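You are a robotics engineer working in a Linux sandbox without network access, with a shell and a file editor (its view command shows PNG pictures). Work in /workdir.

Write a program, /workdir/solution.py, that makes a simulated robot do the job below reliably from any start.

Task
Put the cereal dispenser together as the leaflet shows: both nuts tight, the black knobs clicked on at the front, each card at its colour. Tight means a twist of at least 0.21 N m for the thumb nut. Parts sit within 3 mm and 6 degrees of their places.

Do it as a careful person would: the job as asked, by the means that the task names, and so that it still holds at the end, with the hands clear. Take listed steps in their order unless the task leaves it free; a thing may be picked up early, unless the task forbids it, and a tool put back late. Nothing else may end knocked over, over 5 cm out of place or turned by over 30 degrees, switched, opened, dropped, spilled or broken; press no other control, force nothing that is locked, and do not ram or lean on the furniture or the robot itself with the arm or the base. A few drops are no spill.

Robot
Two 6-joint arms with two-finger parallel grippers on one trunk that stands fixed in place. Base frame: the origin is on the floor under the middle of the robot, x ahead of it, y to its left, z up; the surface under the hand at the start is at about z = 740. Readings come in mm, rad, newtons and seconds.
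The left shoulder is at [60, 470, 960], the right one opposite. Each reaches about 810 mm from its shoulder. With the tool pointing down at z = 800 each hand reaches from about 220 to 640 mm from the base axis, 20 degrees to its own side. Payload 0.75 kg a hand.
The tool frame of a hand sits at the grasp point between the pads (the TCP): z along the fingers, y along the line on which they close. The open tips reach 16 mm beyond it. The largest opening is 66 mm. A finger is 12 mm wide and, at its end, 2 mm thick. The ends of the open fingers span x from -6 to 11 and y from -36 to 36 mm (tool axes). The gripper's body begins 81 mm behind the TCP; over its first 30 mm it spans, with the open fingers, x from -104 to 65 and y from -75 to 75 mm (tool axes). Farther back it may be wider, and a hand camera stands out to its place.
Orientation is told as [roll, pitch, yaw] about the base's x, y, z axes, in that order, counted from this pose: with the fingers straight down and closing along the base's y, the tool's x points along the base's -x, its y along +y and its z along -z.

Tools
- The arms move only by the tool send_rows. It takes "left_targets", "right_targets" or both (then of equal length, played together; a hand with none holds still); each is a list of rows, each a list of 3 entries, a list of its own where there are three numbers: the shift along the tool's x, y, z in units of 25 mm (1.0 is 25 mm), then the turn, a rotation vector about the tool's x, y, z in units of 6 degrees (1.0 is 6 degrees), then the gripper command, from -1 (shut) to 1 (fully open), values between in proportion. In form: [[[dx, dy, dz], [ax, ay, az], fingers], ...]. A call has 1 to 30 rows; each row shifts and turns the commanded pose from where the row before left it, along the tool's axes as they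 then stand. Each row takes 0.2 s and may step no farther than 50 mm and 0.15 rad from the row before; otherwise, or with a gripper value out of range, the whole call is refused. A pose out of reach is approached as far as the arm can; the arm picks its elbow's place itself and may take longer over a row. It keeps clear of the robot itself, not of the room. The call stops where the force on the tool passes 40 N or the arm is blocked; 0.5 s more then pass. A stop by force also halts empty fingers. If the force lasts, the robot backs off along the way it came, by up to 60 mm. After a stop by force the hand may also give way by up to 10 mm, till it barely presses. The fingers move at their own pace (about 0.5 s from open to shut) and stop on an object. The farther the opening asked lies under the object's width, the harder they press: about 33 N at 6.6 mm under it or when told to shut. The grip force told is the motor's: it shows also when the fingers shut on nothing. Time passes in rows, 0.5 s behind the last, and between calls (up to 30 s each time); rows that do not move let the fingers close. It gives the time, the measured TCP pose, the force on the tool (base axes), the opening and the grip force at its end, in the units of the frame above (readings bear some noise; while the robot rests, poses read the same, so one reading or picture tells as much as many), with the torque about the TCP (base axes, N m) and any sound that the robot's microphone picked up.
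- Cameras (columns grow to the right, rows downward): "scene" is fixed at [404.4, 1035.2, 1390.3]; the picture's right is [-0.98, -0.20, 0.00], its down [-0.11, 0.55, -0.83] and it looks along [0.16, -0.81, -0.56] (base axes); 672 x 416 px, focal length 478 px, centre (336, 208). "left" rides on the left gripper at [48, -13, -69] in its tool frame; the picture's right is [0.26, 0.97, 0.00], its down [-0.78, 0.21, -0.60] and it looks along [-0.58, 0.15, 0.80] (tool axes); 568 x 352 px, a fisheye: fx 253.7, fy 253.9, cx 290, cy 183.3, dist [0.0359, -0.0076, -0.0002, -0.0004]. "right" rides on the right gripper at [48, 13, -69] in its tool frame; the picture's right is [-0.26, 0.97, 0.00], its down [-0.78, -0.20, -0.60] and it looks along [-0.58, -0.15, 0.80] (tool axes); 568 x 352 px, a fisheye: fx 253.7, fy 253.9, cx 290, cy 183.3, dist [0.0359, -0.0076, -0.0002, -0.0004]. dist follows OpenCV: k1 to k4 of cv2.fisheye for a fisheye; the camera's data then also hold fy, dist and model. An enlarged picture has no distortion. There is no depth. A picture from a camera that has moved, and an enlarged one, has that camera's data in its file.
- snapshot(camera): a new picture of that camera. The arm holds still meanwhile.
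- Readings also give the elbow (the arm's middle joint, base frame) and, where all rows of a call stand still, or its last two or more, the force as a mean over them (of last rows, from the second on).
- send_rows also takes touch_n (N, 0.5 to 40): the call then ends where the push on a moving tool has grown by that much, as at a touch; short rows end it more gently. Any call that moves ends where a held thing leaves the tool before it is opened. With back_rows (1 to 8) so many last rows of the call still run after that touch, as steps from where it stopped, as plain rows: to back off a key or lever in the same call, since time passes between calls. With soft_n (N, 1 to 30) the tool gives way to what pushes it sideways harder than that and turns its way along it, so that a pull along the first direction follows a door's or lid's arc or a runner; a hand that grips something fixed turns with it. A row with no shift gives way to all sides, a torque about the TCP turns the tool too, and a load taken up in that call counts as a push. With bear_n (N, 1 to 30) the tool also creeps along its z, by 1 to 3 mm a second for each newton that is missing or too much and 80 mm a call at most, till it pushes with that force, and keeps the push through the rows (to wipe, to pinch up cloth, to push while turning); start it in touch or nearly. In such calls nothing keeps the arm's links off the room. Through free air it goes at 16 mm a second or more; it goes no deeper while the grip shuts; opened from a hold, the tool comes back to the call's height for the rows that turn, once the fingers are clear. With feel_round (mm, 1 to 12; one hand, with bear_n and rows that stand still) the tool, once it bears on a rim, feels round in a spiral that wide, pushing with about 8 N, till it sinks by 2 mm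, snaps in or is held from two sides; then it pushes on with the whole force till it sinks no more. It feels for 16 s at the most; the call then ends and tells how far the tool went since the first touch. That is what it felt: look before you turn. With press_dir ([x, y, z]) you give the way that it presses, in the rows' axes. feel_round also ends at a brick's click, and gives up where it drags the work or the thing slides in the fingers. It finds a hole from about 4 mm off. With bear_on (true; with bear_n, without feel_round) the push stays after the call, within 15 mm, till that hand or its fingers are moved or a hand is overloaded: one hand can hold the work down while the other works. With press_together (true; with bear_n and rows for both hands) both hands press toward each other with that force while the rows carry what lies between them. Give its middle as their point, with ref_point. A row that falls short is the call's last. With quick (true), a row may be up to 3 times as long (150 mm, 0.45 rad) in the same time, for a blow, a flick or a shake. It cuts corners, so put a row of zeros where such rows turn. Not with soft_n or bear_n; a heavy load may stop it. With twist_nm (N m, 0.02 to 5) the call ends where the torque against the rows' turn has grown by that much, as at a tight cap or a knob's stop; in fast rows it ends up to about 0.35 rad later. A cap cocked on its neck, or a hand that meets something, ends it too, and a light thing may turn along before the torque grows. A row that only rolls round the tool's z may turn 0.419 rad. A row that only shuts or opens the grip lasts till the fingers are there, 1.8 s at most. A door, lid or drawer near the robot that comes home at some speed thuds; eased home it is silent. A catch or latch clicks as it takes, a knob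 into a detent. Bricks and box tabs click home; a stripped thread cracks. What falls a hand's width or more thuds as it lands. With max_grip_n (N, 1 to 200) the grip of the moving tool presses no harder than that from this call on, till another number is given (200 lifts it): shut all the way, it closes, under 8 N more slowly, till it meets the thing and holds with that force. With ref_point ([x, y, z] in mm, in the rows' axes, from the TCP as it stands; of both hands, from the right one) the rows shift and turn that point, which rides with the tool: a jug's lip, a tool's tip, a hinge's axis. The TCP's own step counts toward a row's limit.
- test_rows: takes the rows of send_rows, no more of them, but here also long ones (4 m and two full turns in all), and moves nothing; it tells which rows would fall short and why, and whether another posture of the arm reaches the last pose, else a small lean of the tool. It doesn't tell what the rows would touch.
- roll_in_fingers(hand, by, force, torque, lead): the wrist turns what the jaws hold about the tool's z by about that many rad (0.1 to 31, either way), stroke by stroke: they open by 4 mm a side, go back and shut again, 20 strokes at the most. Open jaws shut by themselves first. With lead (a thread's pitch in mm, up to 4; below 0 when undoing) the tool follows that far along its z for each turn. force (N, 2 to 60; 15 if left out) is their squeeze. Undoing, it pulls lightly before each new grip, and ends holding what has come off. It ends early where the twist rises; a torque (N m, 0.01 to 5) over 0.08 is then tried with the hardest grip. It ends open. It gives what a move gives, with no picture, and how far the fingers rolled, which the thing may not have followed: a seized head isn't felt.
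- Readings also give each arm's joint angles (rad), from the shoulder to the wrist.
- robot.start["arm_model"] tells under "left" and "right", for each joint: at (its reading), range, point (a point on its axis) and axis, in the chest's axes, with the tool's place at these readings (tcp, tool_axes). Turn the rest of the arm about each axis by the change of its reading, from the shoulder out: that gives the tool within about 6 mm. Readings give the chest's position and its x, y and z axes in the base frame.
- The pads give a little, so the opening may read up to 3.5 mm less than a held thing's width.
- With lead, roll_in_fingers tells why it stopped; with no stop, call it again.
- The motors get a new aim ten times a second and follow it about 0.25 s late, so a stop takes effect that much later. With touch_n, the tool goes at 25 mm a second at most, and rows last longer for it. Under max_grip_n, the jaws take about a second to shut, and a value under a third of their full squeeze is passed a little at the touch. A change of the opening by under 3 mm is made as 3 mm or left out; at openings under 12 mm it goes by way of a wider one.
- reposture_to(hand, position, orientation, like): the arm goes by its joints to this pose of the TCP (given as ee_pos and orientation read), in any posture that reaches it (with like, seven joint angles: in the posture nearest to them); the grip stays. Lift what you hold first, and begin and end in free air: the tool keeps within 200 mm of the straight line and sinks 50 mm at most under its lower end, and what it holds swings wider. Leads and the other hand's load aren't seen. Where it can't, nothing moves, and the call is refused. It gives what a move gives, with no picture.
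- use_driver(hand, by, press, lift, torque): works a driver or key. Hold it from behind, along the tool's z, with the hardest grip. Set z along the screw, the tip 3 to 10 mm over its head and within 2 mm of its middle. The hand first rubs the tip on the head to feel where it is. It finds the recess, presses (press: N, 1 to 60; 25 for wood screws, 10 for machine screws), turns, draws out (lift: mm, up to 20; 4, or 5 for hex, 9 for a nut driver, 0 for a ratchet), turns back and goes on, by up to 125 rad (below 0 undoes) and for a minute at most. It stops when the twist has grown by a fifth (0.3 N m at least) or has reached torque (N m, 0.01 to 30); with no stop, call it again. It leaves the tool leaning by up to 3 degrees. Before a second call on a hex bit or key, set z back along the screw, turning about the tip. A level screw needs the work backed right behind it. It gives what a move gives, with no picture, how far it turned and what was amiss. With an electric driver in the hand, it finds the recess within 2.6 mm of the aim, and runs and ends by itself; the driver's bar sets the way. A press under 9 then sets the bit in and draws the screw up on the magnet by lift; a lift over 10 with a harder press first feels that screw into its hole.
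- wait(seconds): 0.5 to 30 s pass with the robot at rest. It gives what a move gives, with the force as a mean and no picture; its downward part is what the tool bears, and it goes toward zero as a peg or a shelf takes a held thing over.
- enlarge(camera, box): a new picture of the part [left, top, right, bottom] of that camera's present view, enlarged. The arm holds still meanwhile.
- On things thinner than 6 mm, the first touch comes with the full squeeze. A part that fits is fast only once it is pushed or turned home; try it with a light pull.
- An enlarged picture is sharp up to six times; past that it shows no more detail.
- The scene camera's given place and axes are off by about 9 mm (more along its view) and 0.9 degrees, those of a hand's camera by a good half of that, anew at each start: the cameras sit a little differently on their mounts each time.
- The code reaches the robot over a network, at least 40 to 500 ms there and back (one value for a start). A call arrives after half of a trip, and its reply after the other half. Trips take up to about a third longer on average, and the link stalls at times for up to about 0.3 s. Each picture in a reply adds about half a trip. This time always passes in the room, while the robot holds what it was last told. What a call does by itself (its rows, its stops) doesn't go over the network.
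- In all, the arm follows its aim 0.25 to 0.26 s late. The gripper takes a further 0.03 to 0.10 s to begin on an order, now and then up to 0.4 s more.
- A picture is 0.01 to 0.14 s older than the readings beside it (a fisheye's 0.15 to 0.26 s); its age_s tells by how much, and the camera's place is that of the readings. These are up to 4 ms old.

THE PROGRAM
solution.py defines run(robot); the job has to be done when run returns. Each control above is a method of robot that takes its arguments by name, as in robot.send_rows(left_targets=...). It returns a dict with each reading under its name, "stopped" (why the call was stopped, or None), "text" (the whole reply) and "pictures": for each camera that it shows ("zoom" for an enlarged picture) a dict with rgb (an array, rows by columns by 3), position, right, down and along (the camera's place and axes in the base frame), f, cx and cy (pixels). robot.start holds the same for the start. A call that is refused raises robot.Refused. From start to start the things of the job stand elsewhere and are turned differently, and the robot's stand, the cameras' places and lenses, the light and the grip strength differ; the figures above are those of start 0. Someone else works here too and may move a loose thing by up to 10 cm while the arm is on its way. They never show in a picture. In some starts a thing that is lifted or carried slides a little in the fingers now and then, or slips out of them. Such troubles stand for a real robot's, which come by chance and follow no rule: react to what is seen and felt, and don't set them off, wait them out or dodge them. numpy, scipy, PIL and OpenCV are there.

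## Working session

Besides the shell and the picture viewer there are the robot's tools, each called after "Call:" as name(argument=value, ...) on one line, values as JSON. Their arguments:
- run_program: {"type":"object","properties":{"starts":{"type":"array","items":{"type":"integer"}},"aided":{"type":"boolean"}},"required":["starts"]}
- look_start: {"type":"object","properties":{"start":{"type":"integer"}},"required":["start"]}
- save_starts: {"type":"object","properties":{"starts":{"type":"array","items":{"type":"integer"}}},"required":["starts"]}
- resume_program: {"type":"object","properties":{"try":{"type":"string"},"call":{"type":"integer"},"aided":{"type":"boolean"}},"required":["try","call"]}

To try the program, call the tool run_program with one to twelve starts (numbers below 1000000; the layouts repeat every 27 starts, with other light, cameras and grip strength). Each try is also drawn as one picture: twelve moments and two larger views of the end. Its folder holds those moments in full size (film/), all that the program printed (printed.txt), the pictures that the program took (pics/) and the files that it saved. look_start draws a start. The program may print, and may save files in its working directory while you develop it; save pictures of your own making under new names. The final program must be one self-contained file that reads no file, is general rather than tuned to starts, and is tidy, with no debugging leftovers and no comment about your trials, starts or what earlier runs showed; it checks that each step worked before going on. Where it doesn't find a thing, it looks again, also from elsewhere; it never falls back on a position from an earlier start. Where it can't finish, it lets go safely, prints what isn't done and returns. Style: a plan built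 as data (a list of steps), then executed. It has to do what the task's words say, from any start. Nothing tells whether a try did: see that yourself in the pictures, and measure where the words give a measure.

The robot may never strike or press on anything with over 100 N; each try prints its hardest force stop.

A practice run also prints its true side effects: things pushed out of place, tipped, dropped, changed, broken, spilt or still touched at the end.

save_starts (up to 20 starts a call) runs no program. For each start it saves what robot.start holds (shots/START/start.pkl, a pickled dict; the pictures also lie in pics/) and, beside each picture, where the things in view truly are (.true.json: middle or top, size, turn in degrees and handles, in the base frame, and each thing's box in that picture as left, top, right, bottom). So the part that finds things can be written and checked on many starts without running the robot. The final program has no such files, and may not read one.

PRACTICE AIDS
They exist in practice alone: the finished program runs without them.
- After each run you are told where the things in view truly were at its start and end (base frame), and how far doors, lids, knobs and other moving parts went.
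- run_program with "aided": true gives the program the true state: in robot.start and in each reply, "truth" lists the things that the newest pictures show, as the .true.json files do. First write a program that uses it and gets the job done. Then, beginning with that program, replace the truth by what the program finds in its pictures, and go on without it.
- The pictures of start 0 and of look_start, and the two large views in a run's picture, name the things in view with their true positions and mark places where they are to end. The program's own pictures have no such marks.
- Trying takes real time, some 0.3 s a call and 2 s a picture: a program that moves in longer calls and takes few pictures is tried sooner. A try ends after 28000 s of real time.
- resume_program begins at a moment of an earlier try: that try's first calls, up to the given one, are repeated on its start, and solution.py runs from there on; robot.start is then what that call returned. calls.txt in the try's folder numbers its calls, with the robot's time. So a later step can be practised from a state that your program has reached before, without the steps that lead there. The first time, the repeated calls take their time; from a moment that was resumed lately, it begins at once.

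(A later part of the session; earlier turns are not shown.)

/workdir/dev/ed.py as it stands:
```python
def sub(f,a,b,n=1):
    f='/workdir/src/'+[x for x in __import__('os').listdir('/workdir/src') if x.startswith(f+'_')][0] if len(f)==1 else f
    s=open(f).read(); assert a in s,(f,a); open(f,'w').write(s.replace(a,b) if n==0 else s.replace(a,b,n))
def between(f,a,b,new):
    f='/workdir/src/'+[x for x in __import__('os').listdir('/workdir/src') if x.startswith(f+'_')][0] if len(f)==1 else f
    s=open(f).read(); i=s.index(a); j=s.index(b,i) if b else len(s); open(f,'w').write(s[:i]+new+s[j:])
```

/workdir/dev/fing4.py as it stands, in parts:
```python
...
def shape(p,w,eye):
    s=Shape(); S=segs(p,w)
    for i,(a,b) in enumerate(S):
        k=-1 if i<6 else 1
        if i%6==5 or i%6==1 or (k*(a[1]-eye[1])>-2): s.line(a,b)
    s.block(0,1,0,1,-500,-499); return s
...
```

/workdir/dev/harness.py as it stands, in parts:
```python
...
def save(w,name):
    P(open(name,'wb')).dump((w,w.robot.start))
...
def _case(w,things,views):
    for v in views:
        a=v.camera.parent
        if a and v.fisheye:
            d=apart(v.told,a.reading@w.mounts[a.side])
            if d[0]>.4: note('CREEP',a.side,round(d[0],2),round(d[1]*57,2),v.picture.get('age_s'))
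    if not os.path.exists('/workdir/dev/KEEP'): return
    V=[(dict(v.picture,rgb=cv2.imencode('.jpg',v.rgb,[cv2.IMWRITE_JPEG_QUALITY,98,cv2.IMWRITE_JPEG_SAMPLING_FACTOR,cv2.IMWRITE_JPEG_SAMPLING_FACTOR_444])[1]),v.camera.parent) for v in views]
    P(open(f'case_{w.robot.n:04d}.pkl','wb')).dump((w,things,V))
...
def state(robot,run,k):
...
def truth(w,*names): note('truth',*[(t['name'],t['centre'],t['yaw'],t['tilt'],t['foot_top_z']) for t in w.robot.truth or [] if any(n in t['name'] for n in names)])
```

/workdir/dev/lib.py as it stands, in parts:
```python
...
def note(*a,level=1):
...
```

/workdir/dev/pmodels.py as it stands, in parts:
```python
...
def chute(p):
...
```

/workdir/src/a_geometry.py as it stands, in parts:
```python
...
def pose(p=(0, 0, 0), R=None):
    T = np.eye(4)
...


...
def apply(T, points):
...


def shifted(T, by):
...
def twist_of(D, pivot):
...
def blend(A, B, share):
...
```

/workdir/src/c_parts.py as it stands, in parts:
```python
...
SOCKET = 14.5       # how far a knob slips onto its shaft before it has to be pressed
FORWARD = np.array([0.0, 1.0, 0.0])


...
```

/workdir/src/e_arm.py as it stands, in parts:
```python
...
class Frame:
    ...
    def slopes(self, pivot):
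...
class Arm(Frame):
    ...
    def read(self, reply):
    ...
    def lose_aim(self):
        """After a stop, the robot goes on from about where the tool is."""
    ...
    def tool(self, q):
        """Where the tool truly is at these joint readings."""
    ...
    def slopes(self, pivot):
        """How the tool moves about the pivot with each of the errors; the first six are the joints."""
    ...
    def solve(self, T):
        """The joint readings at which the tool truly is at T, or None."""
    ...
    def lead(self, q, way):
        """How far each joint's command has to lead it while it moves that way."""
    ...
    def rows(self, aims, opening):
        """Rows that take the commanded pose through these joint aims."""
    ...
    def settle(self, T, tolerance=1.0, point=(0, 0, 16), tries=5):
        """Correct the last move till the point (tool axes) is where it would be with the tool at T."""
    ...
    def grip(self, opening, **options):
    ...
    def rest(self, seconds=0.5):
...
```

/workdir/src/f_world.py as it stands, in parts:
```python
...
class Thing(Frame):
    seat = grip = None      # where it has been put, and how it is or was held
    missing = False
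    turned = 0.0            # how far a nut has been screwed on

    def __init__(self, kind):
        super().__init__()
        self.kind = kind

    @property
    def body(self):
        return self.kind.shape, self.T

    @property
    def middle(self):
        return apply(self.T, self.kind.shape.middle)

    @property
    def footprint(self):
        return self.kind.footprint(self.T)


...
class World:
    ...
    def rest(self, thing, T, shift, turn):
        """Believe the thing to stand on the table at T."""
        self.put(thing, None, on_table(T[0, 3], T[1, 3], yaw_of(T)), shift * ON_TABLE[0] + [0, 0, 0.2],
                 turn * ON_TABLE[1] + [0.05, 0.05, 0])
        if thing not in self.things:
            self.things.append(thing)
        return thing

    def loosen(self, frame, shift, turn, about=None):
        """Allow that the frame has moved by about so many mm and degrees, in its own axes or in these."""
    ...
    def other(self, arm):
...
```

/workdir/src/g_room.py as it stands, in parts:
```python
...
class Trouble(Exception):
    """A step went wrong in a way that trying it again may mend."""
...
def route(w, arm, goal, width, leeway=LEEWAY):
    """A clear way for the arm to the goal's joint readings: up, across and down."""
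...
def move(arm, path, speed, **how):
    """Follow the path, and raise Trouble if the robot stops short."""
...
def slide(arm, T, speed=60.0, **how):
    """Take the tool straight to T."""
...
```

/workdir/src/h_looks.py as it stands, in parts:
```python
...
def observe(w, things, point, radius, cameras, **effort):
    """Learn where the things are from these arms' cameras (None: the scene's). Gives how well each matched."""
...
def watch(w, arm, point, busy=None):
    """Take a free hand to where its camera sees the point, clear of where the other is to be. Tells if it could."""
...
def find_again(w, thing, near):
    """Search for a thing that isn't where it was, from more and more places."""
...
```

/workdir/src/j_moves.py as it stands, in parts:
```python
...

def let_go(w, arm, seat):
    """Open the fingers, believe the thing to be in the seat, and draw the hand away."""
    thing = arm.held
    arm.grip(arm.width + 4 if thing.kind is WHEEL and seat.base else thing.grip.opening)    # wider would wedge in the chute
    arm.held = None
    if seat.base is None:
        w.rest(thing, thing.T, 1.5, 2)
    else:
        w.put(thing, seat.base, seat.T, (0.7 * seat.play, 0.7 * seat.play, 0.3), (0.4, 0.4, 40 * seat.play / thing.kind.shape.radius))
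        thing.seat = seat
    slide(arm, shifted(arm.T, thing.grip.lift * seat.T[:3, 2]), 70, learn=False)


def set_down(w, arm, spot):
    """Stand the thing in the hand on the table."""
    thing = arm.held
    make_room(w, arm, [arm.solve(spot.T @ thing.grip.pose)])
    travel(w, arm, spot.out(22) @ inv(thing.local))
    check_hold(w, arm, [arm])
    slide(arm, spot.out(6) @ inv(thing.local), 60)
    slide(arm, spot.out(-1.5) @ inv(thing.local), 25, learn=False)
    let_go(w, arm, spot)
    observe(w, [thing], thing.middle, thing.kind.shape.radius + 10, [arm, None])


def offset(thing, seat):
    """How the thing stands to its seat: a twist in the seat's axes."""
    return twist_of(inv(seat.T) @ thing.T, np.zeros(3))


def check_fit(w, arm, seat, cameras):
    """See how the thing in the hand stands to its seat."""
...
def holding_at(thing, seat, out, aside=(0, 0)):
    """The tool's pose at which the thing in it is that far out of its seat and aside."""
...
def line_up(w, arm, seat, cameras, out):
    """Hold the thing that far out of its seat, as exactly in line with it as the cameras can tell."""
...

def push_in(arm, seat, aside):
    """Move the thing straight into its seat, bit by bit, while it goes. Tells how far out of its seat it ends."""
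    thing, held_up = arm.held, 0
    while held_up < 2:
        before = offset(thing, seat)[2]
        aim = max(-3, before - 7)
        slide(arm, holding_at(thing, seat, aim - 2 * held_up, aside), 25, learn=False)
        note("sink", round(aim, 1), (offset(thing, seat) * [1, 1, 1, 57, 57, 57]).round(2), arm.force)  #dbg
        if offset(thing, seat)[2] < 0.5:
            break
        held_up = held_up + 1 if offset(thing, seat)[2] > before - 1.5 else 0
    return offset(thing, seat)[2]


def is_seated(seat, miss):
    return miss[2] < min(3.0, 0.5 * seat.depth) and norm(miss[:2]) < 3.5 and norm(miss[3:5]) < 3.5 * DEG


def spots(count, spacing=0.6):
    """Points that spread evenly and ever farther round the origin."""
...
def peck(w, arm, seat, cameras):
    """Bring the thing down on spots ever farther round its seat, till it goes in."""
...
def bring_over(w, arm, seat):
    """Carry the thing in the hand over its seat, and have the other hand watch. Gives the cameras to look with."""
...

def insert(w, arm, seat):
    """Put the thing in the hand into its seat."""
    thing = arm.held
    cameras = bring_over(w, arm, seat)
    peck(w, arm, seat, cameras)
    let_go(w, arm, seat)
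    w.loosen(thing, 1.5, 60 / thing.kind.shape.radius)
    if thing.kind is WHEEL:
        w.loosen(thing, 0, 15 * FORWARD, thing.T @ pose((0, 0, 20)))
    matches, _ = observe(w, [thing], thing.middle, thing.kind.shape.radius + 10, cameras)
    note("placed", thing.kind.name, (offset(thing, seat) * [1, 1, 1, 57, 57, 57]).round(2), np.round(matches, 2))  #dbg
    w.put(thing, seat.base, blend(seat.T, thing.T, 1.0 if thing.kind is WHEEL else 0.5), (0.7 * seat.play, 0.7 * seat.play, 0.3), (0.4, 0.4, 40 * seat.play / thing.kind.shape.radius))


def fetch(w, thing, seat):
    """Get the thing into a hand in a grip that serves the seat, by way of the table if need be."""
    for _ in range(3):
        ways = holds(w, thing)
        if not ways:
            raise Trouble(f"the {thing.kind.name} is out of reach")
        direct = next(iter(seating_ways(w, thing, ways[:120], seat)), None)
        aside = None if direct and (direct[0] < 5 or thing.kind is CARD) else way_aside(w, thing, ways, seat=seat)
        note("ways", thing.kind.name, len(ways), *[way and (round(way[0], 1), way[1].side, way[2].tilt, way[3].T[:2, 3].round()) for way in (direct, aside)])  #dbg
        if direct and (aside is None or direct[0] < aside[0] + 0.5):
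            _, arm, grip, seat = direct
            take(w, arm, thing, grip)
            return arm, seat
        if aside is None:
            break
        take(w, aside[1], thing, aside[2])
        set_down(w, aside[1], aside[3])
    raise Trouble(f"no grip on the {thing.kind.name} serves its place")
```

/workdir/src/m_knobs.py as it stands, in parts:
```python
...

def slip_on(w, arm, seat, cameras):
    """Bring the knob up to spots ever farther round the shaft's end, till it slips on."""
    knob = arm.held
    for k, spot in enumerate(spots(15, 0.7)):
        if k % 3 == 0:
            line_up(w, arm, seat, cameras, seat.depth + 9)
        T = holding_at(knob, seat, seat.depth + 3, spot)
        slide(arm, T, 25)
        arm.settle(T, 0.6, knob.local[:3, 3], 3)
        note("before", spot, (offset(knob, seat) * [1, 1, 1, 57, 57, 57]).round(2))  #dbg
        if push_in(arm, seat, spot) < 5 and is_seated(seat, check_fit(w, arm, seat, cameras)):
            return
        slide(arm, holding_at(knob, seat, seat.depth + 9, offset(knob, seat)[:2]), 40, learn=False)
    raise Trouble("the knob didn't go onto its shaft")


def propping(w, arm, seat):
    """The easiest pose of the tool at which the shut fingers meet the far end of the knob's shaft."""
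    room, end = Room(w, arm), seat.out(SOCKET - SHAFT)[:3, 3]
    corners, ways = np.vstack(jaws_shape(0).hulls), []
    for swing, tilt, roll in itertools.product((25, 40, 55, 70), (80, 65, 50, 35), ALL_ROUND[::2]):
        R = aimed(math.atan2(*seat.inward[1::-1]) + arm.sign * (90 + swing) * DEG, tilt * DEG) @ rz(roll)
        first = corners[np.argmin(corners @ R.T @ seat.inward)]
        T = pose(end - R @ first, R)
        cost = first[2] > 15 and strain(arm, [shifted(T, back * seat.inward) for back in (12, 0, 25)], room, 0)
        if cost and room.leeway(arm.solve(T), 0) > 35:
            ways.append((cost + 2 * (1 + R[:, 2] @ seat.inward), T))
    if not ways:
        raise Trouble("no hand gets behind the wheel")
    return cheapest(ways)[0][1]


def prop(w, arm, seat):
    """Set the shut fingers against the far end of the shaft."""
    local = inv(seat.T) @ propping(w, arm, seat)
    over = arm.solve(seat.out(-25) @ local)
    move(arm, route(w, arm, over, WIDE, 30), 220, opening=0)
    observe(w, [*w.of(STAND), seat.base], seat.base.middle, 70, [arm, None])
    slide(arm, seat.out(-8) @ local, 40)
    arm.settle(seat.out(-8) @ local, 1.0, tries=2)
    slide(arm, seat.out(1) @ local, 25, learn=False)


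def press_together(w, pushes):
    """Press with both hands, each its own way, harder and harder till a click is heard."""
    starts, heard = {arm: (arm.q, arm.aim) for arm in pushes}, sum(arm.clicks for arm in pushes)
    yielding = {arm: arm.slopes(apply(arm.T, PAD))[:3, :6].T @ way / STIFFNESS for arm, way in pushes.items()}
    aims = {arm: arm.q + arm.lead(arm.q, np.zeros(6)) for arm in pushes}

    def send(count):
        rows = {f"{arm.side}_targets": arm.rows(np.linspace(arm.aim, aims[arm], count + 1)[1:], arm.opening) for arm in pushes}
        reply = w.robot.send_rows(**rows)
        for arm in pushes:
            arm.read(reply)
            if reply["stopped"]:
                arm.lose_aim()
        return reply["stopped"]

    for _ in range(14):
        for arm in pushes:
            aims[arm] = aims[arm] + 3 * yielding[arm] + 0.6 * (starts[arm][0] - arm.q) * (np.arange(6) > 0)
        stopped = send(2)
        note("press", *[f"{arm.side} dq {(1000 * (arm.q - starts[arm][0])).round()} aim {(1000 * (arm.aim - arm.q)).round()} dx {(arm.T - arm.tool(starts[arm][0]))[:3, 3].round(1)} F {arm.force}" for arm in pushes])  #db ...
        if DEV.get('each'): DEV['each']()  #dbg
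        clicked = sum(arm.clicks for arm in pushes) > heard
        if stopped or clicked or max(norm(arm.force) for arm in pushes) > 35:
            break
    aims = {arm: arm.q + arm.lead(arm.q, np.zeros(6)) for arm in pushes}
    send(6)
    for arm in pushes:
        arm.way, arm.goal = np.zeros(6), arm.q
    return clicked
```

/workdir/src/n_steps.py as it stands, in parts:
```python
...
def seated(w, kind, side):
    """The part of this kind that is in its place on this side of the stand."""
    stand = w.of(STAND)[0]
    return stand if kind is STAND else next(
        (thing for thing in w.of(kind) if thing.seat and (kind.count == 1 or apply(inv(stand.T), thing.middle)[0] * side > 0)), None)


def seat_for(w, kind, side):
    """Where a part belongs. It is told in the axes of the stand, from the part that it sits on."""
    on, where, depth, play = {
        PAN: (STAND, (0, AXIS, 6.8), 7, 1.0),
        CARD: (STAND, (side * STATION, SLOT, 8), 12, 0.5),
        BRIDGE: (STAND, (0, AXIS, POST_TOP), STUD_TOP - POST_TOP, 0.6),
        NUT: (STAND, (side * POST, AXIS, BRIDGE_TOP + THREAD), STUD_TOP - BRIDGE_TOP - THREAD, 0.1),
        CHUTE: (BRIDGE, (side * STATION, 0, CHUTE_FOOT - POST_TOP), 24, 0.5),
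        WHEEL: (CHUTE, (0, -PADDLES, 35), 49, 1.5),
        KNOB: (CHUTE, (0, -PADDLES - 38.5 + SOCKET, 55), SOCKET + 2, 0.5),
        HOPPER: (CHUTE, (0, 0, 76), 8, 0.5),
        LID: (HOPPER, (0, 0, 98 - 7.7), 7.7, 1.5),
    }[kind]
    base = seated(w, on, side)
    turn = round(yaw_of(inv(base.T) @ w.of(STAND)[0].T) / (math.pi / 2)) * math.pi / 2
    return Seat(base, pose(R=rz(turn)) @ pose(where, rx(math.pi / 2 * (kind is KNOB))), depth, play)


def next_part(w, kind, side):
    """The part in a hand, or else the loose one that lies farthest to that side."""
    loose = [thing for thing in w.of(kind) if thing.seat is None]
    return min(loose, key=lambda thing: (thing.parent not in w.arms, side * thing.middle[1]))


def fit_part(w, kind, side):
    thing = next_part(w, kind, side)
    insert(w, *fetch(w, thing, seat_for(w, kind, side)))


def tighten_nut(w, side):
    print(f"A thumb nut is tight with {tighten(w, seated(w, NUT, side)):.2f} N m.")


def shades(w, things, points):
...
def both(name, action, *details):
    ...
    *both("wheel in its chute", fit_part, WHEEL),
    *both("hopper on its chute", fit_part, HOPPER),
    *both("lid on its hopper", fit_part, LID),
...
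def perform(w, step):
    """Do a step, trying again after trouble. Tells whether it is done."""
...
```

```bash
cd /workdir; cat src/d_vision.py
```

```text
# ------------------------------------------------------------------------------------------------
# Vision: find shapes on the table, and fit their edges to pictures.
# ------------------------------------------------------------------------------------------------


class View:
    """A picture with its camera's pose T. Blinds are (shape, pose in the camera's frame)."""

    def __init__(self, picture, camera=None):
        self.picture, self.camera, self.blinds = picture, camera, []
        self.q = self.stray = None
        self.rgb = np.ascontiguousarray(picture["rgb"])
        self.height, self.width = self.rgb.shape[:2]
        u, _, v = np.linalg.svd(np.array([picture[k] for k in ("right", "down", "along")]).T)
        self.told = pose(picture["position"], u @ v)
        self.T = self.told if camera is None else camera.T
        self.f, self.fisheye = float(picture["f"]), picture.get("model") == "fisheye"
        self.levels = {}

    def tones(self, level=0):
        """The picture on a scale that lifts dark tones, smoothed for steps of 2 ** level pixels."""
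        if level not in self.levels:
            if level == 0:
                self.levels[0] = cv2.GaussianBlur(np.log(self.rgb.astype(np.float32) + 22), (0, 0), 0.7)
            else:
                self.levels[level] = cv2.GaussianBlur(self.tones(), (0, 0), 0.5 * 2 ** level)
        return self.levels[level]

    def project(self, points):
        c = (np.asarray(points, float) - self.T[:3, 3]) @ self.T[:3, :3]
        p = self.picture
        if self.fisheye:
            r = np.hypot(c[..., 0], c[..., 1]) + 1e-9
            t = np.arctan2(r, c[..., 2])
            k = p["dist"]
            s = t * (1 + t * t * (k[0] + t * t * (k[1] + t * t * (k[2] + t * t * k[3])))) / r
            s = np.where(t < 1.06, s, 1e3)
            return np.stack([p["f"] * s * c[..., 0] + p["cx"], p["fy"] * s * c[..., 1] + p["cy"]], -1) - PIXEL
        z = np.maximum(c[..., 2], 1e-3)
        return np.stack([self.f * c[..., 0] / z + p["cx"], self.f * c[..., 1] / z + p["cy"]], -1)

    def inside(self, uv, border=3):
        return ((uv[..., 0] > border) & (uv[..., 0] < self.width - 1 - border)
                & (uv[..., 1] > border) & (uv[..., 1] < self.height - 1 - border))

    def sees(self, points, own=(), others=()):
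        """Which points are in the picture and not hidden by these (shape, pose) pairs."""
        seen = self.inside(self.project(points))
        blinds = [(shape, self.T @ T, 1.5) for shape, T in self.blinds]
        for shape, T, margin in [(*o, -0.35) for o in own] + blinds + [(*o, 0.8) for o in others]:
            if seen.any() and not shape.clear:
                back = inv(T)
                seen[seen] = ~shape.hides(apply(back, self.T[:3, 3]), apply(back, points[seen]), margin)
        return seen

    def read(self, image, uv):
        flat = np.clip(uv, -1e4, 1e4).reshape(-1, uv.shape[-2], 2).astype(np.float32)
        got = cv2.remap(image, flat, None, cv2.INTER_LINEAR, borderMode=cv2.BORDER_REPLICATE)
        return got.reshape(uv.shape[:-1] + image.shape[2:])

    def colour(self, points, own, others):
        """The median colour at those of a body's points that can be seen, or None."""
        points = points[self.sees(points, [own], others)]
        return np.median(self.read(self.rgb, self.project(points)), 0) if len(points) > 2 else None

    def edge_points(self, bodies, others, most):
        """Points spread evenly over the visible edges, with the edges' directions."""
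        eye = self.T[:3, 3]
        ends = np.concatenate([apply(T, shape.segments(apply(inv(T), eye))) for shape, T in bodies])
        steps = np.linspace(0, 1, 9)[None, :, None]
        fine = ends[:, :1] + (ends[:, 1:] - ends[:, :1]) * steps
        uv = self.project(fine)
        pixels = np.minimum(norm(np.diff(uv, axis=1), axis=2), 300)
        pixels *= self.inside(uv[:, 1:], -60) | self.inside(uv[:, :-1], -60)
        total = np.cumsum(pixels.ravel())
        if total[-1] < 30:
            return np.zeros((0, 3)), np.zeros((0, 3))
        marks = np.arange(1.5, total[-1], max(3.0, total[-1] / most))
        piece = np.searchsorted(total, marks)
        share = 1 - (total[piece] - marks) / pixels.ravel()[piece]
        edge = piece // 8
        way = ends[edge, 1] - ends[edge, 0]
        points = ends[edge, 0] + way * ((piece % 8 + share) / 8)[:, None]
        seen = self.sees(points, bodies, others)
        return points[seen], (way / norm(way, axis=1, keepdims=True))[seen]

    def gauge(self, points, ways, pivot):
        """Pixels, edge normals, and how far each point moves along its normal with a twist."""
        uv = self.project(points)
        slope = np.stack([self.project(points + 0.05 * e) - uv for e in np.eye(3)], 2) / 0.05
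        tangent = np.einsum("nij,nj->ni", slope, ways)
        tangent /= norm(tangent, axis=1, keepdims=True) + 1e-9
        normal = tangent[:, ::-1] * [1, -1]
        pull = np.clip(np.einsum("ni,nij->nj", normal, slope), -60, 60)
        return uv, normal, np.c_[pull, np.cross(points - pivot, pull)]

    def crossings(self, uv, normal, reach, level, keep=5):
        """The strongest picture edges along each normal: their offsets (pixels) and strengths."""
        step = 2 ** level
        k = np.arange(-reach - 2, reach + 3) * step
        tangent = normal[:, ::-1] * [-1, 1]
        line = uv[:, None] + k[None, :, None] * normal[:, None]
        rows = [self.read(self.tones(level), line + s * step * tangent[:, None]) for s in (-2, -1, 0, 1, 2)]
        mean = sum(rows) / 5
        across = norm(mean[:, 2:] - mean[:, :-2], axis=2)
        lengthwise = norm(rows[4] + rows[3] - rows[1] - rows[0], axis=2)[:, 1:-1] / 3
        a, b, c = across[:, :-2], across[:, 1:-1], across[:, 2:]
        backdrop = cv2.blur(across, (11, 1))[:, 1:-1]
        power = np.maximum(0, np.minimum(b - 1.6 * lengthwise[:, 1:-1], 2 * (b - 0.8 * backdrop)) - 0.004)
        strength = power / (power + 0.03) * ((b > a) & (b >= c) & self.inside(line[:, 2:-2], 1))
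        offset = k[2:-2] + step * np.clip((a - c) / (2 * (a - 2 * b + c) - 1e-9), -0.5, 0.5)
        best = np.argsort(-strength, axis=1)[:, :keep]
        return np.take_along_axis(offset, best, 1), np.take_along_axis(strength, best, 1)


PIXEL = 0.5


@dataclass
class Fit:
    move: np.ndarray        # the rigid motion that lays the bodies onto the pictures
    info: np.ndarray        # what the pictures alone tell about a twist about the pivot
    twist: np.ndarray       # the twist that the pictures alone ask for, times info
    match: float            # mean strength of the picture edges right under the model's edges
    count: int              # how many edge points were looked at
    firm: float = 0.0       # the match of those edges that fix the worst matched direction


def fit(views, bodies, pivot, cov, others=(), most=700, starts=24):
    """Move the bodies (shape, pose) as one, within the covariance, onto the pictures' edges."""
    rng = np.random.default_rng(1)
    values, vectors = np.linalg.eigh(cov)
    root = vectors * np.sqrt(np.maximum(values, 1e-12))
    z = np.zeros(6)
    scale = 1.0
    for stage in range(4):
        move = motion(root @ z, pivot)
        placed = [(shape, move @ T) for shape, T in bodies]
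        parts = []
        for view in views:
            points, ways = view.edge_points(placed, others, most if stage else most * 2 // 3)
            if len(points) < 6:
                continue
            uv, normal, J = view.gauge(points, ways, apply(move, pivot))
            doubt = scale * float(np.percentile(norm(J @ root, axis=1), 70))
            wanted = 2.8 * doubt + 3 if stage < 2 else 5
            level = int(np.clip(math.ceil(math.log2(wanted / 30)), 0, 3))
            offset, strength = view.crossings(uv, normal, int(min(40, wanted / 2 ** level + 2)), level)
            blur = np.hypot(0.8 * 2 ** level, 0.22 * norm(J[:, :3], axis=1))
            parts.append((J, offset, strength, blur, np.full(len(J), doubt)))
        if not parts:
            return Fit(np.eye(4), np.zeros((6, 6)), np.zeros(6), 0.0, 0)
        J, offset, strength, blur, doubt = (np.concatenate(p) for p in zip(*parts))
        G = J @ root
        share = min(0.25, 60 / len(J))

        def assign(steps, width):
            miss = (offset - (steps @ G.T)[..., None]).astype(np.float32)
            return miss, strength * np.exp(-0.5 * (miss / width[:, None].astype(np.float32)) ** 2)

        def worth(steps, width):
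            return share * assign(steps, width)[1].max(2).sum(1) - 0.25 * ((steps + z) ** 2).sum(1)

        steps = np.zeros((1, 6))
        widths = [1.6 * blur, blur, blur, blur]
        if stage < 2:
            wide = np.maximum(0.3 * doubt, 1.5 * blur)
            trials = rng.normal(size=(12 * starts, 6)) * scale * rng.uniform(0.4, 1.3, (12 * starts, 1))
            steps = np.vstack([steps, trials[np.argsort(-worth(trials, wide))[:starts >> stage]]])
            widths = [wide ** (1 - t) * blur ** t for t in (0, 0, 0.2, 0.4, 0.6, 0.8, 1, 1)]
        for width in widths:
            miss, near = assign(steps, width)
            near = near ** 2
            total = near.sum(2)
            pull = (near * miss).sum(2) / (total + 1e-9)
            weight = share * total / (total + 0.05) / width ** 2
            H = np.einsum("mn,ni,nj->mij", weight, G, G, optimize=True) + np.eye(6)
            steps = steps + 1.3 * np.linalg.solve(H, ((weight * pull) @ G - steps - z)[..., None])[..., 0]
        best = steps[np.argmax(worth(steps, blur))]
        z = z + best
        scale *= 0.35
    info = (J.T * weight[0]) @ J
    twist = root @ z
    under = assign(best[None], blur)[1].max(2)[0]
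    shares = np.square(J[:, :3] / (norm(J[:, :3], axis=1, keepdims=True) + 1e-9) @ bodies[0][1][:3, :3]).T
    firm = ((shares @ under + 4 * under.mean()) / (shares.sum(1) + 4)).min()
    return Fit(motion(twist, pivot), info, info @ twist + np.linalg.pinv(root.T) @ z, float(under.mean()), len(J), float(firm))


class Floor:
    """The edges that some views show on level planes over a window (x0, x1, y0, y1) of the table."""

    def __init__(self, views, window, cell=2.0, others=()):
        self.views, self.cell, self.others, self.fields = views, cell, others, {}
        self.xs, self.ys = np.arange(window[0], window[1], cell), np.arange(window[2], window[3], cell)

    def field(self, z):
        """Edge strength times the cosine and sine of twice the direction, z over the table."""
        if z in self.fields:
            return self.fields[z]
        size = len(self.xs), len(self.ys)
        xs, ys = (v[0] + self.cell * (1.5 + 4 * np.arange(-(-len(v) // 4))) for v in (self.xs, self.ys))
        grid = np.stack([*np.meshgrid(xs, ys), np.full((len(ys), len(xs)), TABLE + z)], -1)
        total, weights = np.zeros((size[1], size[0], 2), np.float32), np.full(size[::-1], 0.25, np.float32)

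        def fine(coarse):
            return cv2.resize(coarse.astype(np.float32), None, fx=4, fy=4)[:size[1], :size[0]]

        for view in self.views:
            seen = view.sees(grid.reshape(-1, 3), others=self.others).reshape(grid.shape[:2])
            seen = cv2.erode(seen.astype(np.uint8), np.ones((3, 3), np.uint8))
            if seen.sum() < 4:
                continue
            rays = grid - view.T[:3, 3]
            pixels = self.cell * view.f * np.abs(rays[..., 2]) ** 0.5 / norm(rays, axis=2) ** 1.5
            level = int(np.clip(round(math.log2(np.median(pixels[seen > 0]))), 0, 2))
            image = view.read(view.tones(level), fine(view.project(grid)))
            gx, gy = cv2.Sobel(image, cv2.CV_32F, 1, 0, scale=0.25), cv2.Sobel(image, cv2.CV_32F, 0, 1, scale=0.25)
            a, b = (cv2.transform(m, np.ones((1, 3), np.float32)) for m in (gx * gx - gy * gy, 2 * gx * gy))
            square = cv2.magnitude(a, b) + 1e-9
            power = np.maximum(0, np.sqrt(square) - 0.9 * cv2.blur(np.sqrt(square), (7, 7)) - 0.002)
            weight = fine(seen * np.minimum(1, pixels) ** 2)
            total += cv2.merge([a, b]) * (weight * power / (power + 0.02) / square)[..., None]
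            weights += weight
        self.fields[z] = cv2.split(cv2.GaussianBlur(total / weights[..., None], (0, 0), 0.9))
        return self.fields[z]

    def search(self, kind, count):
        """The likeliest upright poses of such a thing on the table, best first, with their scores."""
        ends = np.array(kind.shape.outline, float)
        reach = norm(ends[..., :2], axis=2).max()
        pad = int(reach / self.cell) + 2
        length = norm(ends[:, 1] - ends[:, 0], axis=1)
        marks = (np.arange(72) + 0.5) * length.sum() / 72
        edge = np.searchsorted(np.cumsum(length), marks)
        way = (ends[edge, 1] - ends[edge, 0]) / length[edge, None]
        points = ends[edge, 1] - way * (np.cumsum(length)[edge] - marks)[:, None]
        heights = 3 * (points[:, 2] / 3).round()
        fields = {z: [np.pad(part, pad) for part in self.field(z)] for z in np.unique(heights)}
        rows, columns = len(self.ys), len(self.xs)
        best, best_yaw = np.full((rows, columns), -1e9, np.float32), np.zeros((rows, columns), np.float32)
        first, span = (-110 * DEG, 40 * DEG) if kind is LEAFLET else (0, kind.period)
        turns = max(1, math.ceil(span * reach / (2.6 * self.cell)))
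        for yaw in first + np.arange(turns) * span / turns:
            total = np.zeros((rows, columns), np.float32)
            cells = np.rint(points @ rz(yaw).T / self.cell).astype(int) + pad
            phase = 2 * (np.arctan2(way[:, 1], way[:, 0]) + yaw) + math.pi
            for (i, j, _), z, a in zip(cells, heights, phase):
                for part, factor in zip(fields[z], (math.cos(a), math.sin(a))):
                    cv2.scaleAdd(part[j:j + rows, i:i + columns], factor, total, total)
            best_yaw[total > best] = yaw
            best = np.maximum(best, total)
        found = []
        for _ in range(count):
            j, i = np.unravel_index(np.argmax(best), best.shape)
            found.append((float(best[j, i]) / len(points), on_table(self.xs[i], self.ys[j], float(best_yaw[j, i]))))
            cv2.circle(best, (int(i), int(j)), int(np.clip(0.4 * reach, 16, 60) / self.cell), -1e9, -1)
        return found
```

```bash
cd /workdir; python3 - <<'E'
import sys; sys.path.insert(0,'/workdir/dev')
from ed import sub,between
sub('f','''    missing = False
''','''    missing = done = False
''')
sub('f','''        if thing not in self.things:
            self.things.append(thing)
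        return thing
''','''        thing.seat = None
        if thing not in self.things:
            self.things.append(thing)
        return thing
''')
between('j','def let_go','def set_down','''def believe_seated(w, thing, T):
    seat = thing.seat
    w.put(thing, seat.base, T, (0.7 * seat.play, 0.7 * seat.play, 0.3), (0.4, 0.4, 40 * seat.play / thing.kind.shape.radius))


def let_go(w, arm, seat):
    """Open the fingers, believe the thing to be in the seat, and draw the hand away."""
    thing = arm.held
    arm.grip(arm.width + 4 if thing.kind is WHEEL and seat.base else thing.grip.opening)    # wider would wedge in the chute
    arm.held = None
    if seat.base is None:
        w.rest(thing, thing.T, 1.5, 2)
    else:
        thing.seat = seat
        believe_seated(w, thing, seat.T)
    slide(arm, shifted(arm.T, thing.grip.lift * seat.T[:3, 2]), 70, learn=False)


''')
sub('j','''    """How the thing stands to its seat: a twist in the seat's axes."""
    return twist_of(inv(seat.T) @ thing.T, np.zeros(3))
''','''    """How the thing stands to its seat: a twist in the seat's axes. A wheel may stand at any turn."""
    if thing.kind is WHEEL:
        return twist_of(inv(seat.T) @ thing.T, HUB) * [1, 1, 1, 1, 0, 1]
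    return twist_of(inv(seat.T) @ thing.T, np.zeros(3))
''')
sub('c','''FORWARD = np.array([0.0, 1.0, 0.0])
''','''FORWARD, HUB = np.array([0.0, 1.0, 0.0]), np.array([0.0, 0.0, 20.0])       # a wheel's axis, and a point on it
''')
between('j','def push_in','def is_seated','''def push_in(arm, seat, aside, till=0.5):
    """Move the thing straight into its seat, bit by bit, while it goes. Tells how far out of its seat it ends."""
    thing, held_up = arm.held, 0
    while held_up < 2:
        before = offset(thing, seat)[2]
        aim = max(till - 3.5, before - 7)
        slide(arm, holding_at(thing, seat, aim - 2 * held_up, aside), 25, learn=False)
        note("sink", round(aim, 1), (offset(thing, seat) * [1, 1, 1, 57, 57, 57]).round(2), arm.force)  #dbg
        if offset(thing, seat)[2] < till:
            break
        held_up = held_up + 1 if offset(thing, seat)[2] > before - 1.5 else 0
    return offset(thing, seat)[2]


''')
between('j','def insert','def fetch','''def confirm(w, arm, thing, cameras):
    """See that the thing that was let go sits in its seat. If it doesn't, learn where it is and raise Trouble."""
    seat, stand, radius = thing.seat, w.of(STAND)[0], thing.kind.shape.radius
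    for slack in (1.5, 5.0, 5.0):
        w.put(thing, seat.base, seat.T, slack, 40 * slack / radius)
        if thing.kind is WHEEL:
            w.loosen(thing, 0, 15 * FORWARD, thing.T @ pose(HUB))
        w.loosen(stand, slack / 3 * ON_TABLE[0], slack / 8 * ON_TABLE[1])
        match = observe(w, list(dict.fromkeys([stand, seat.base, thing])), thing.middle, radius + 15 * slack, cameras)[0][-1]
        miss = offset(thing, seat)
        note("placed", thing.kind.name, (miss * [1, 1, 1, 57, 57, 57]).round(2), round(match, 2))  #dbg
        if match >= SEEN and (thing.kind is KNOB or is_seated(seat, miss * [1, 1, 1 - 0.4 * (thing.kind is NUT), 1, 1, 1])):
            believe_seated(w, thing, blend(seat.T, thing.T, 1.0 if thing.kind is WHEEL else 0.5))
            thing.done = True
            return
        if slack < 2:
            watch(w, arm, thing.middle)
    if match < SEEN:
        with contextlib.suppress(Trouble):
            find_again(w, thing, thing.middle)
    if match < SEEN and thing.seat:     # it was seen seated in the hand, and lies nowhere else
        believe_seated(w, thing, seat.T)
        thing.missing, thing.done = False, True
        return
    raise Trouble(f"the {thing.kind.name} doesn't sit in its place")


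def insert(w, arm, seat):
    """Put the thing in the hand into its seat."""
    thing = arm.held
    cameras = bring_over(w, arm, seat)
    peck(w, arm, seat, cameras)
    let_go(w, arm, seat)
    confirm(w, arm, thing, cameras)


''')
between('m','def slip_on','def propping','''def slip_on(w, arm, seat, cameras):
    """Bring the knob up to spots ever farther round the shaft's end, till it slips on."""
    knob, heard = arm.held, arm.snaps
    for k, spot in enumerate(spots(12, 0.8)):
        if k % 3 == 0:
            line_up(w, arm, seat, cameras, seat.depth + 9)
        T = holding_at(knob, seat, seat.depth + 4, spot)
        slide(arm, T, 25)
        arm.settle(T, 0.6, knob.local[:3, 3], 3)
        note("before", spot, (offset(knob, seat) * [1, 1, 1, 57, 57, 57]).round(2))  #dbg
        out = push_in(arm, seat, spot, 4)
        if arm.snaps > heard or (out < 6 and check_fit(w, arm, seat, cameras)[2] < 7):
            return
        draw_off(arm, seat)
    raise Trouble("the knob didn't go onto its shaft")


def draw_off(arm, seat):
    slide(arm, holding_at(arm.held, seat, seat.depth + 11, offset(arm.held, seat)[:2]), 40, learn=False)


''')
between('m','def prop(','def press_together','''def prop(w, arm, seat):
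    """Set the shut fingers against the far end of the shaft."""
    local = inv(seat.T) @ propping(w, arm, seat)
    arm.grip(0)
    move(arm, route(w, arm, arm.solve(seat.out(-25) @ local), 0, 30), 220)
    observe(w, [*w.of(STAND), seat.base], seat.base.middle, 70, [arm, None])
    slide(arm, seat.out(-9) @ local, 40)
    arm.settle(seat.out(-9) @ local, 1.0, tries=2)
    slide(arm, seat.T @ local, 25, learn=False)


''')
between('m','def press_together',None,'''def press_together(w, pushes):
    """Press with both hands, each its own way, harder and harder till a snap is heard. Tells whether one was."""
    starts, heard = {arm: arm.q for arm in pushes}, sum(arm.snaps for arm in pushes)
    yielding = {arm: arm.slopes(apply(arm.T, PAD))[:3, :6].T @ way / STIFFNESS for arm, way in pushes.items()}

    def slack():
        return {arm: arm.q + arm.lead(arm.q, np.zeros(6)) for arm in pushes}

    def send(aims, count):
        reply = w.robot.send_rows(**{f"{arm.side}_targets": arm.rows(np.linspace(arm.aim, aim, count + 1)[1:], arm.opening)
                                     for arm, aim in aims.items()})
        for arm in pushes:
            arm.read(reply)
            arm.way, arm.goal = np.zeros(6), arm.q
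            if reply["stopped"]:
                arm.lose_aim()
        return reply["stopped"]

    aims = slack()
    for _ in range(13):
        aims = {arm: aims[arm] + 3 * yielding[arm] + 0.6 * (starts[arm] - arm.q) * (np.arange(6) > 0) for arm in pushes}
        stopped = send(aims, 2)
        note("press", *[f"{arm.side} aim {(1000 * (arm.aim - arm.q)).round()} dx {(arm.T - arm.tool(starts[arm]))[:3, 3].round(1)} F {arm.force}" for arm in pushes], level=2)  #dbg
        if stopped or sum(arm.snaps for arm in pushes) > heard:
            break
    note("pressed", _, stopped)  #dbg
    send(slack(), 6)
    return sum(arm.snaps for arm in pushes) > heard


def press_home(w, arm, seat):
    """Have the other hand hold against the shaft while the knob is pressed on."""
    helper = w.other(arm)
    prop(w, helper, seat)
    clicked = any(press_together(w, {arm: seat.inward, helper: -seat.inward}) for _ in range(3))
    slide(helper, shifted(helper.T, 25 * seat.inward), 50, learn=False)
    if not clicked:
        raise Trouble("the knob didn't click")


def click_on(w, arm, seat):
    """Click the knob in the hand onto its shaft, and leave the wheel in the middle of its chute."""
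    knob, cameras, heard = arm.held, bring_over(w, arm, seat), arm.snaps
    try:
        slip_on(w, arm, seat, cameras)
        if arm.snaps == heard:
            press_home(w, arm, seat)
    except Trouble:
        if arm.snaps == heard:
            draw_off(arm, seat)
            raise
    with contextlib.suppress(Trouble):
        check_fit(w, arm, seat, cameras)
        arm.settle(holding_at(knob, seat, 0), 0.8, knob.local[:3, 3], 2)
        note("centred", (offset(knob, seat) * [1, 1, 1, 57, 57, 57]).round(2))  #dbg
    let_go(w, arm, seat)
    confirm(w, arm, knob, cameras)
''')
sub('n',"(0, -PADDLES - 38.5 + SOCKET, 55), SOCKET + 2, 0.5)","(0, -PADDLES - SHAFT / 2 + SOCKET, 55), SOCKET, 0.5)")
sub('n',"if thing.seat and (kind.count","if thing.done and (kind.count")
between('n','def next_part','def tighten_nut','''def next_part(w, kind, side):
    """The part in a hand, one that sits badly, or else the loose one that lies farthest to that side."""
    left = [thing for thing in w.of(kind) if not thing.done]
    return min(left, key=lambda thing: (thing.parent is None, side * thing.middle[1]))


def fit_part(w, kind, side):
    insert(w, *fetch(w, next_part(w, kind, side), seat_for(w, kind, side)))


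def fit_knob(w, side):
    click_on(w, *fetch(w, next_part(w, KNOB, -side), seat_for(w, KNOB, side)))


''')
sub('n','''    *both("hopper on its chute"''','''    *both("knob clicked on", fit_knob),
    *both("hopper on its chute"''')
E
cat > solution.py <<'E'
import sys
sys.path.insert(0,'/workdir/dev')
from harness import *
def run(robot):
    w=state(robot,27,14)
    for t in w.things: t.done=bool(t.seat)
    try:
        for k,step in list(enumerate(PLAN))[15:]:
            note('STEP',k,step.name)
            if not perform(w,step): break
            save(w,f'state_{k}_{w.robot.n}.pkl'); truth(w,'chute','paddle','knob')
    except Exception: note('ERROR',traceback.format_exc())
E
python3 -c "
import sys; sys.path.insert(0,'dev'); from harness import *; print(len(PLAN))"
```

```text
21
```

Call:
resume_program(try="027_start36", call=838, aided=true)

```text
start 36: the program ran to its end; ended at 1628 s after 266 calls; force stops 0; side effects: none; picture: runs/030_start36/film.png
truly, at the start (base frame, mm): cereal stand middle [622.0, -99.0, 806.0], turned -178.0 degrees; crumb pan middle [305.0, -14.0, 749.0], turned -90.0 degrees; bridge board middle [405.0, 11.0, 746.0], turned -91.0 degrees; cereal chute middle [390.0, 280.0, 782.0], turned 176.0 degrees; paddle wheel middle [339.0, 207.0, 760.0], turned -93.0 degrees; cereal hopper middle [570.0, 158.0, 789.0], turned 148.0 degrees; hopper lid middle [527.0, 431.0, 756.0], turned 159.0 degrees; cereal chute middle [477.0, -527.0, 782.0], turned -20.0 degrees; paddle wheel middle [364.0, -238.0, 760.0], turned -79.0 degrees; cereal hopper middle [557.0, -245.0, 789.0], turned 177.0 degrees; hopper lid middle [635.0, -431.0, 756.0], turned 159.0 degrees; name card middle [323.0, -357.0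, 766.0], turned -83.0 degrees; name card middle [371.0, -351.0, 766.0], turned -83.0 degrees; thumb nut middle [316.0, 130.0, 747.0], turned -99.0 degrees; wheel knob middle [467.0, 206.0, 751.0], turned 4.0 degrees; thumb nut middle [367.0, -167.0, 747.0], turned -27.0 degrees
truly, at the end (base frame, mm): cereal stand middle [422.0, -2.0, 806.0], turned -90.0 degrees; crumb pan middle [441.0, -3.0, 756.0], turned 90.0 degrees; bridge board middle [443.0, -2.0, 851.0], turned 90.0 degrees; cereal chute middle [443.0, 56.0, 875.0], turned -90.0 degrees; cereal hopper middle [444.0, 55.0, 958.0], turned 90.0 degrees; hopper lid middle [444.0, 55.0, 1016.0], turned 90.0 degrees; cereal chute middle [443.0, -60.0, 875.0], turned -90.0 degrees; paddle wheel middle [435.0, -60.0, 888.0], turned -90.0 degrees; cereal hopper middle [443.0, -59.0, 958.0], turned 180.0 degrees; hopper lid middle [444.0, -59.0, 1016.0], turned 180.0 degrees; name card middle [369.0, 57.0, 769.0], turned -90.0 degrees; name card middle [368.0, -59.0, 769.0], turned -91.0 degrees; thumb nut middle [443.0, 123.0, 864.0], turned -82.0 degrees; wheel knob middle [397.0, -60.0, 888.0], turned -90.0 degrees; thumb nut middle [441.0, -127.0, 864.0], turned -93.0 degrees; wheel knob middle [397.0, 56.0, 888.0], turned 90.0 degrees
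```

```bash
cd /workdir; W=200 dev/lg 030 'STEP|ways|placed|SOUND|pressed|centred|TROUBLE|before|poised|CALL' | cut -c1-150; cat runs/030_start36/printed.txt | head
```

```text
== 030_start36
[838 0s] STEP 15 left knob clicked on
[838 0s] ways knob 2 (0.5, 'right', 15, ([413., 57.])) None
[865 1303s] before [0. 0.] [-1.02 0.8 19.2 0.06 0.18 -0.17]
[885 1327s] SOUND send_rows 'snap'
[885 1327s] pressed 5 None
[892 1335s] centred [0.96 -0.66 0.07 -0.01 -0.11 -0.15]
[897 1338s] placed knob [0.27 -0.58 0.47 1.15 0.13 -1.22] 0.56
[897 1338s] STEP 16 right knob clicked on
[897 1338s] ways knob 11 (0.6, 'left', 15, ([411., -59.])) None
[923 1386s] before [0. 0.] [-0.68 0.08 17.78 0.06 0.05 0.08]
[947 1414s] SOUND send_rows 'snap'
[947 1414s] pressed 9 None
[953 1421s] centred [-0.37 0.75 -0.2 0.14 -0.1 -0.09]
[958 1425s] placed knob [-0.11 0.04 -0.36 -0.45 -0.79 -1.24] 0.54
[958 1425s] STEP 17 left hopper on its chute
[958 1425s] ways hopper 558 (1.0, 'left', 20, ([448., 57.])) None
[983 1469s] poised [0. 0.] 0.2 [-0.04 -0.21 10.03 -0.36 -0.01 0.01]
[992 1478s] placed hopper [-0.59 0.09 0.24 0.27 0.46 0.52] 0.57
[992 1478s] STEP 18 right hopper on its chute
[992 1478s] ways hopper 339 (0.7, 'right', 20, ([447., -60.])) None
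[1022 1521s] poised [0. 0.] 1.4 [-0.07 -1.5 11.39 -0.32 0.01 -0.49]
[1026 1526s] poised [-0.44 0.41] 0.4 [-0.19 0.39 11.61 -0.25 0.21 0.28]
[1036 1532s] placed hopper [-0.06 1.04 0.58 0.25 0.56 -0.04] 0.53
[1036 1532s] STEP 19 left lid on its hopper
[1036 1532s] ways lid 176 (1.2, 'left', 20, ([448., 57.])) None
[1061 1572s] poised [0. 0.] 0.2 [-0.11 0.21 11.98 -0.3 -0.07 0.08]
[1069 1579s] placed lid [1.12 0.63 -0.05 -0.12 -0.12 0.39] 0.74
[1069 1579s] STEP 20 right lid on its hopper
[1069 1579s] ways lid 115 (0.9, 'right', 20, ([446., -60.])) None
[1095 1620s] poised [0. 0.] 2.7 [0.68 -2.04 13.14 -0.51 -0.59 -0.26]
[1104 1628s] placed lid [-0.13 -1.57 -0.05 0.05 -0.15 -0.34] 0.71
```

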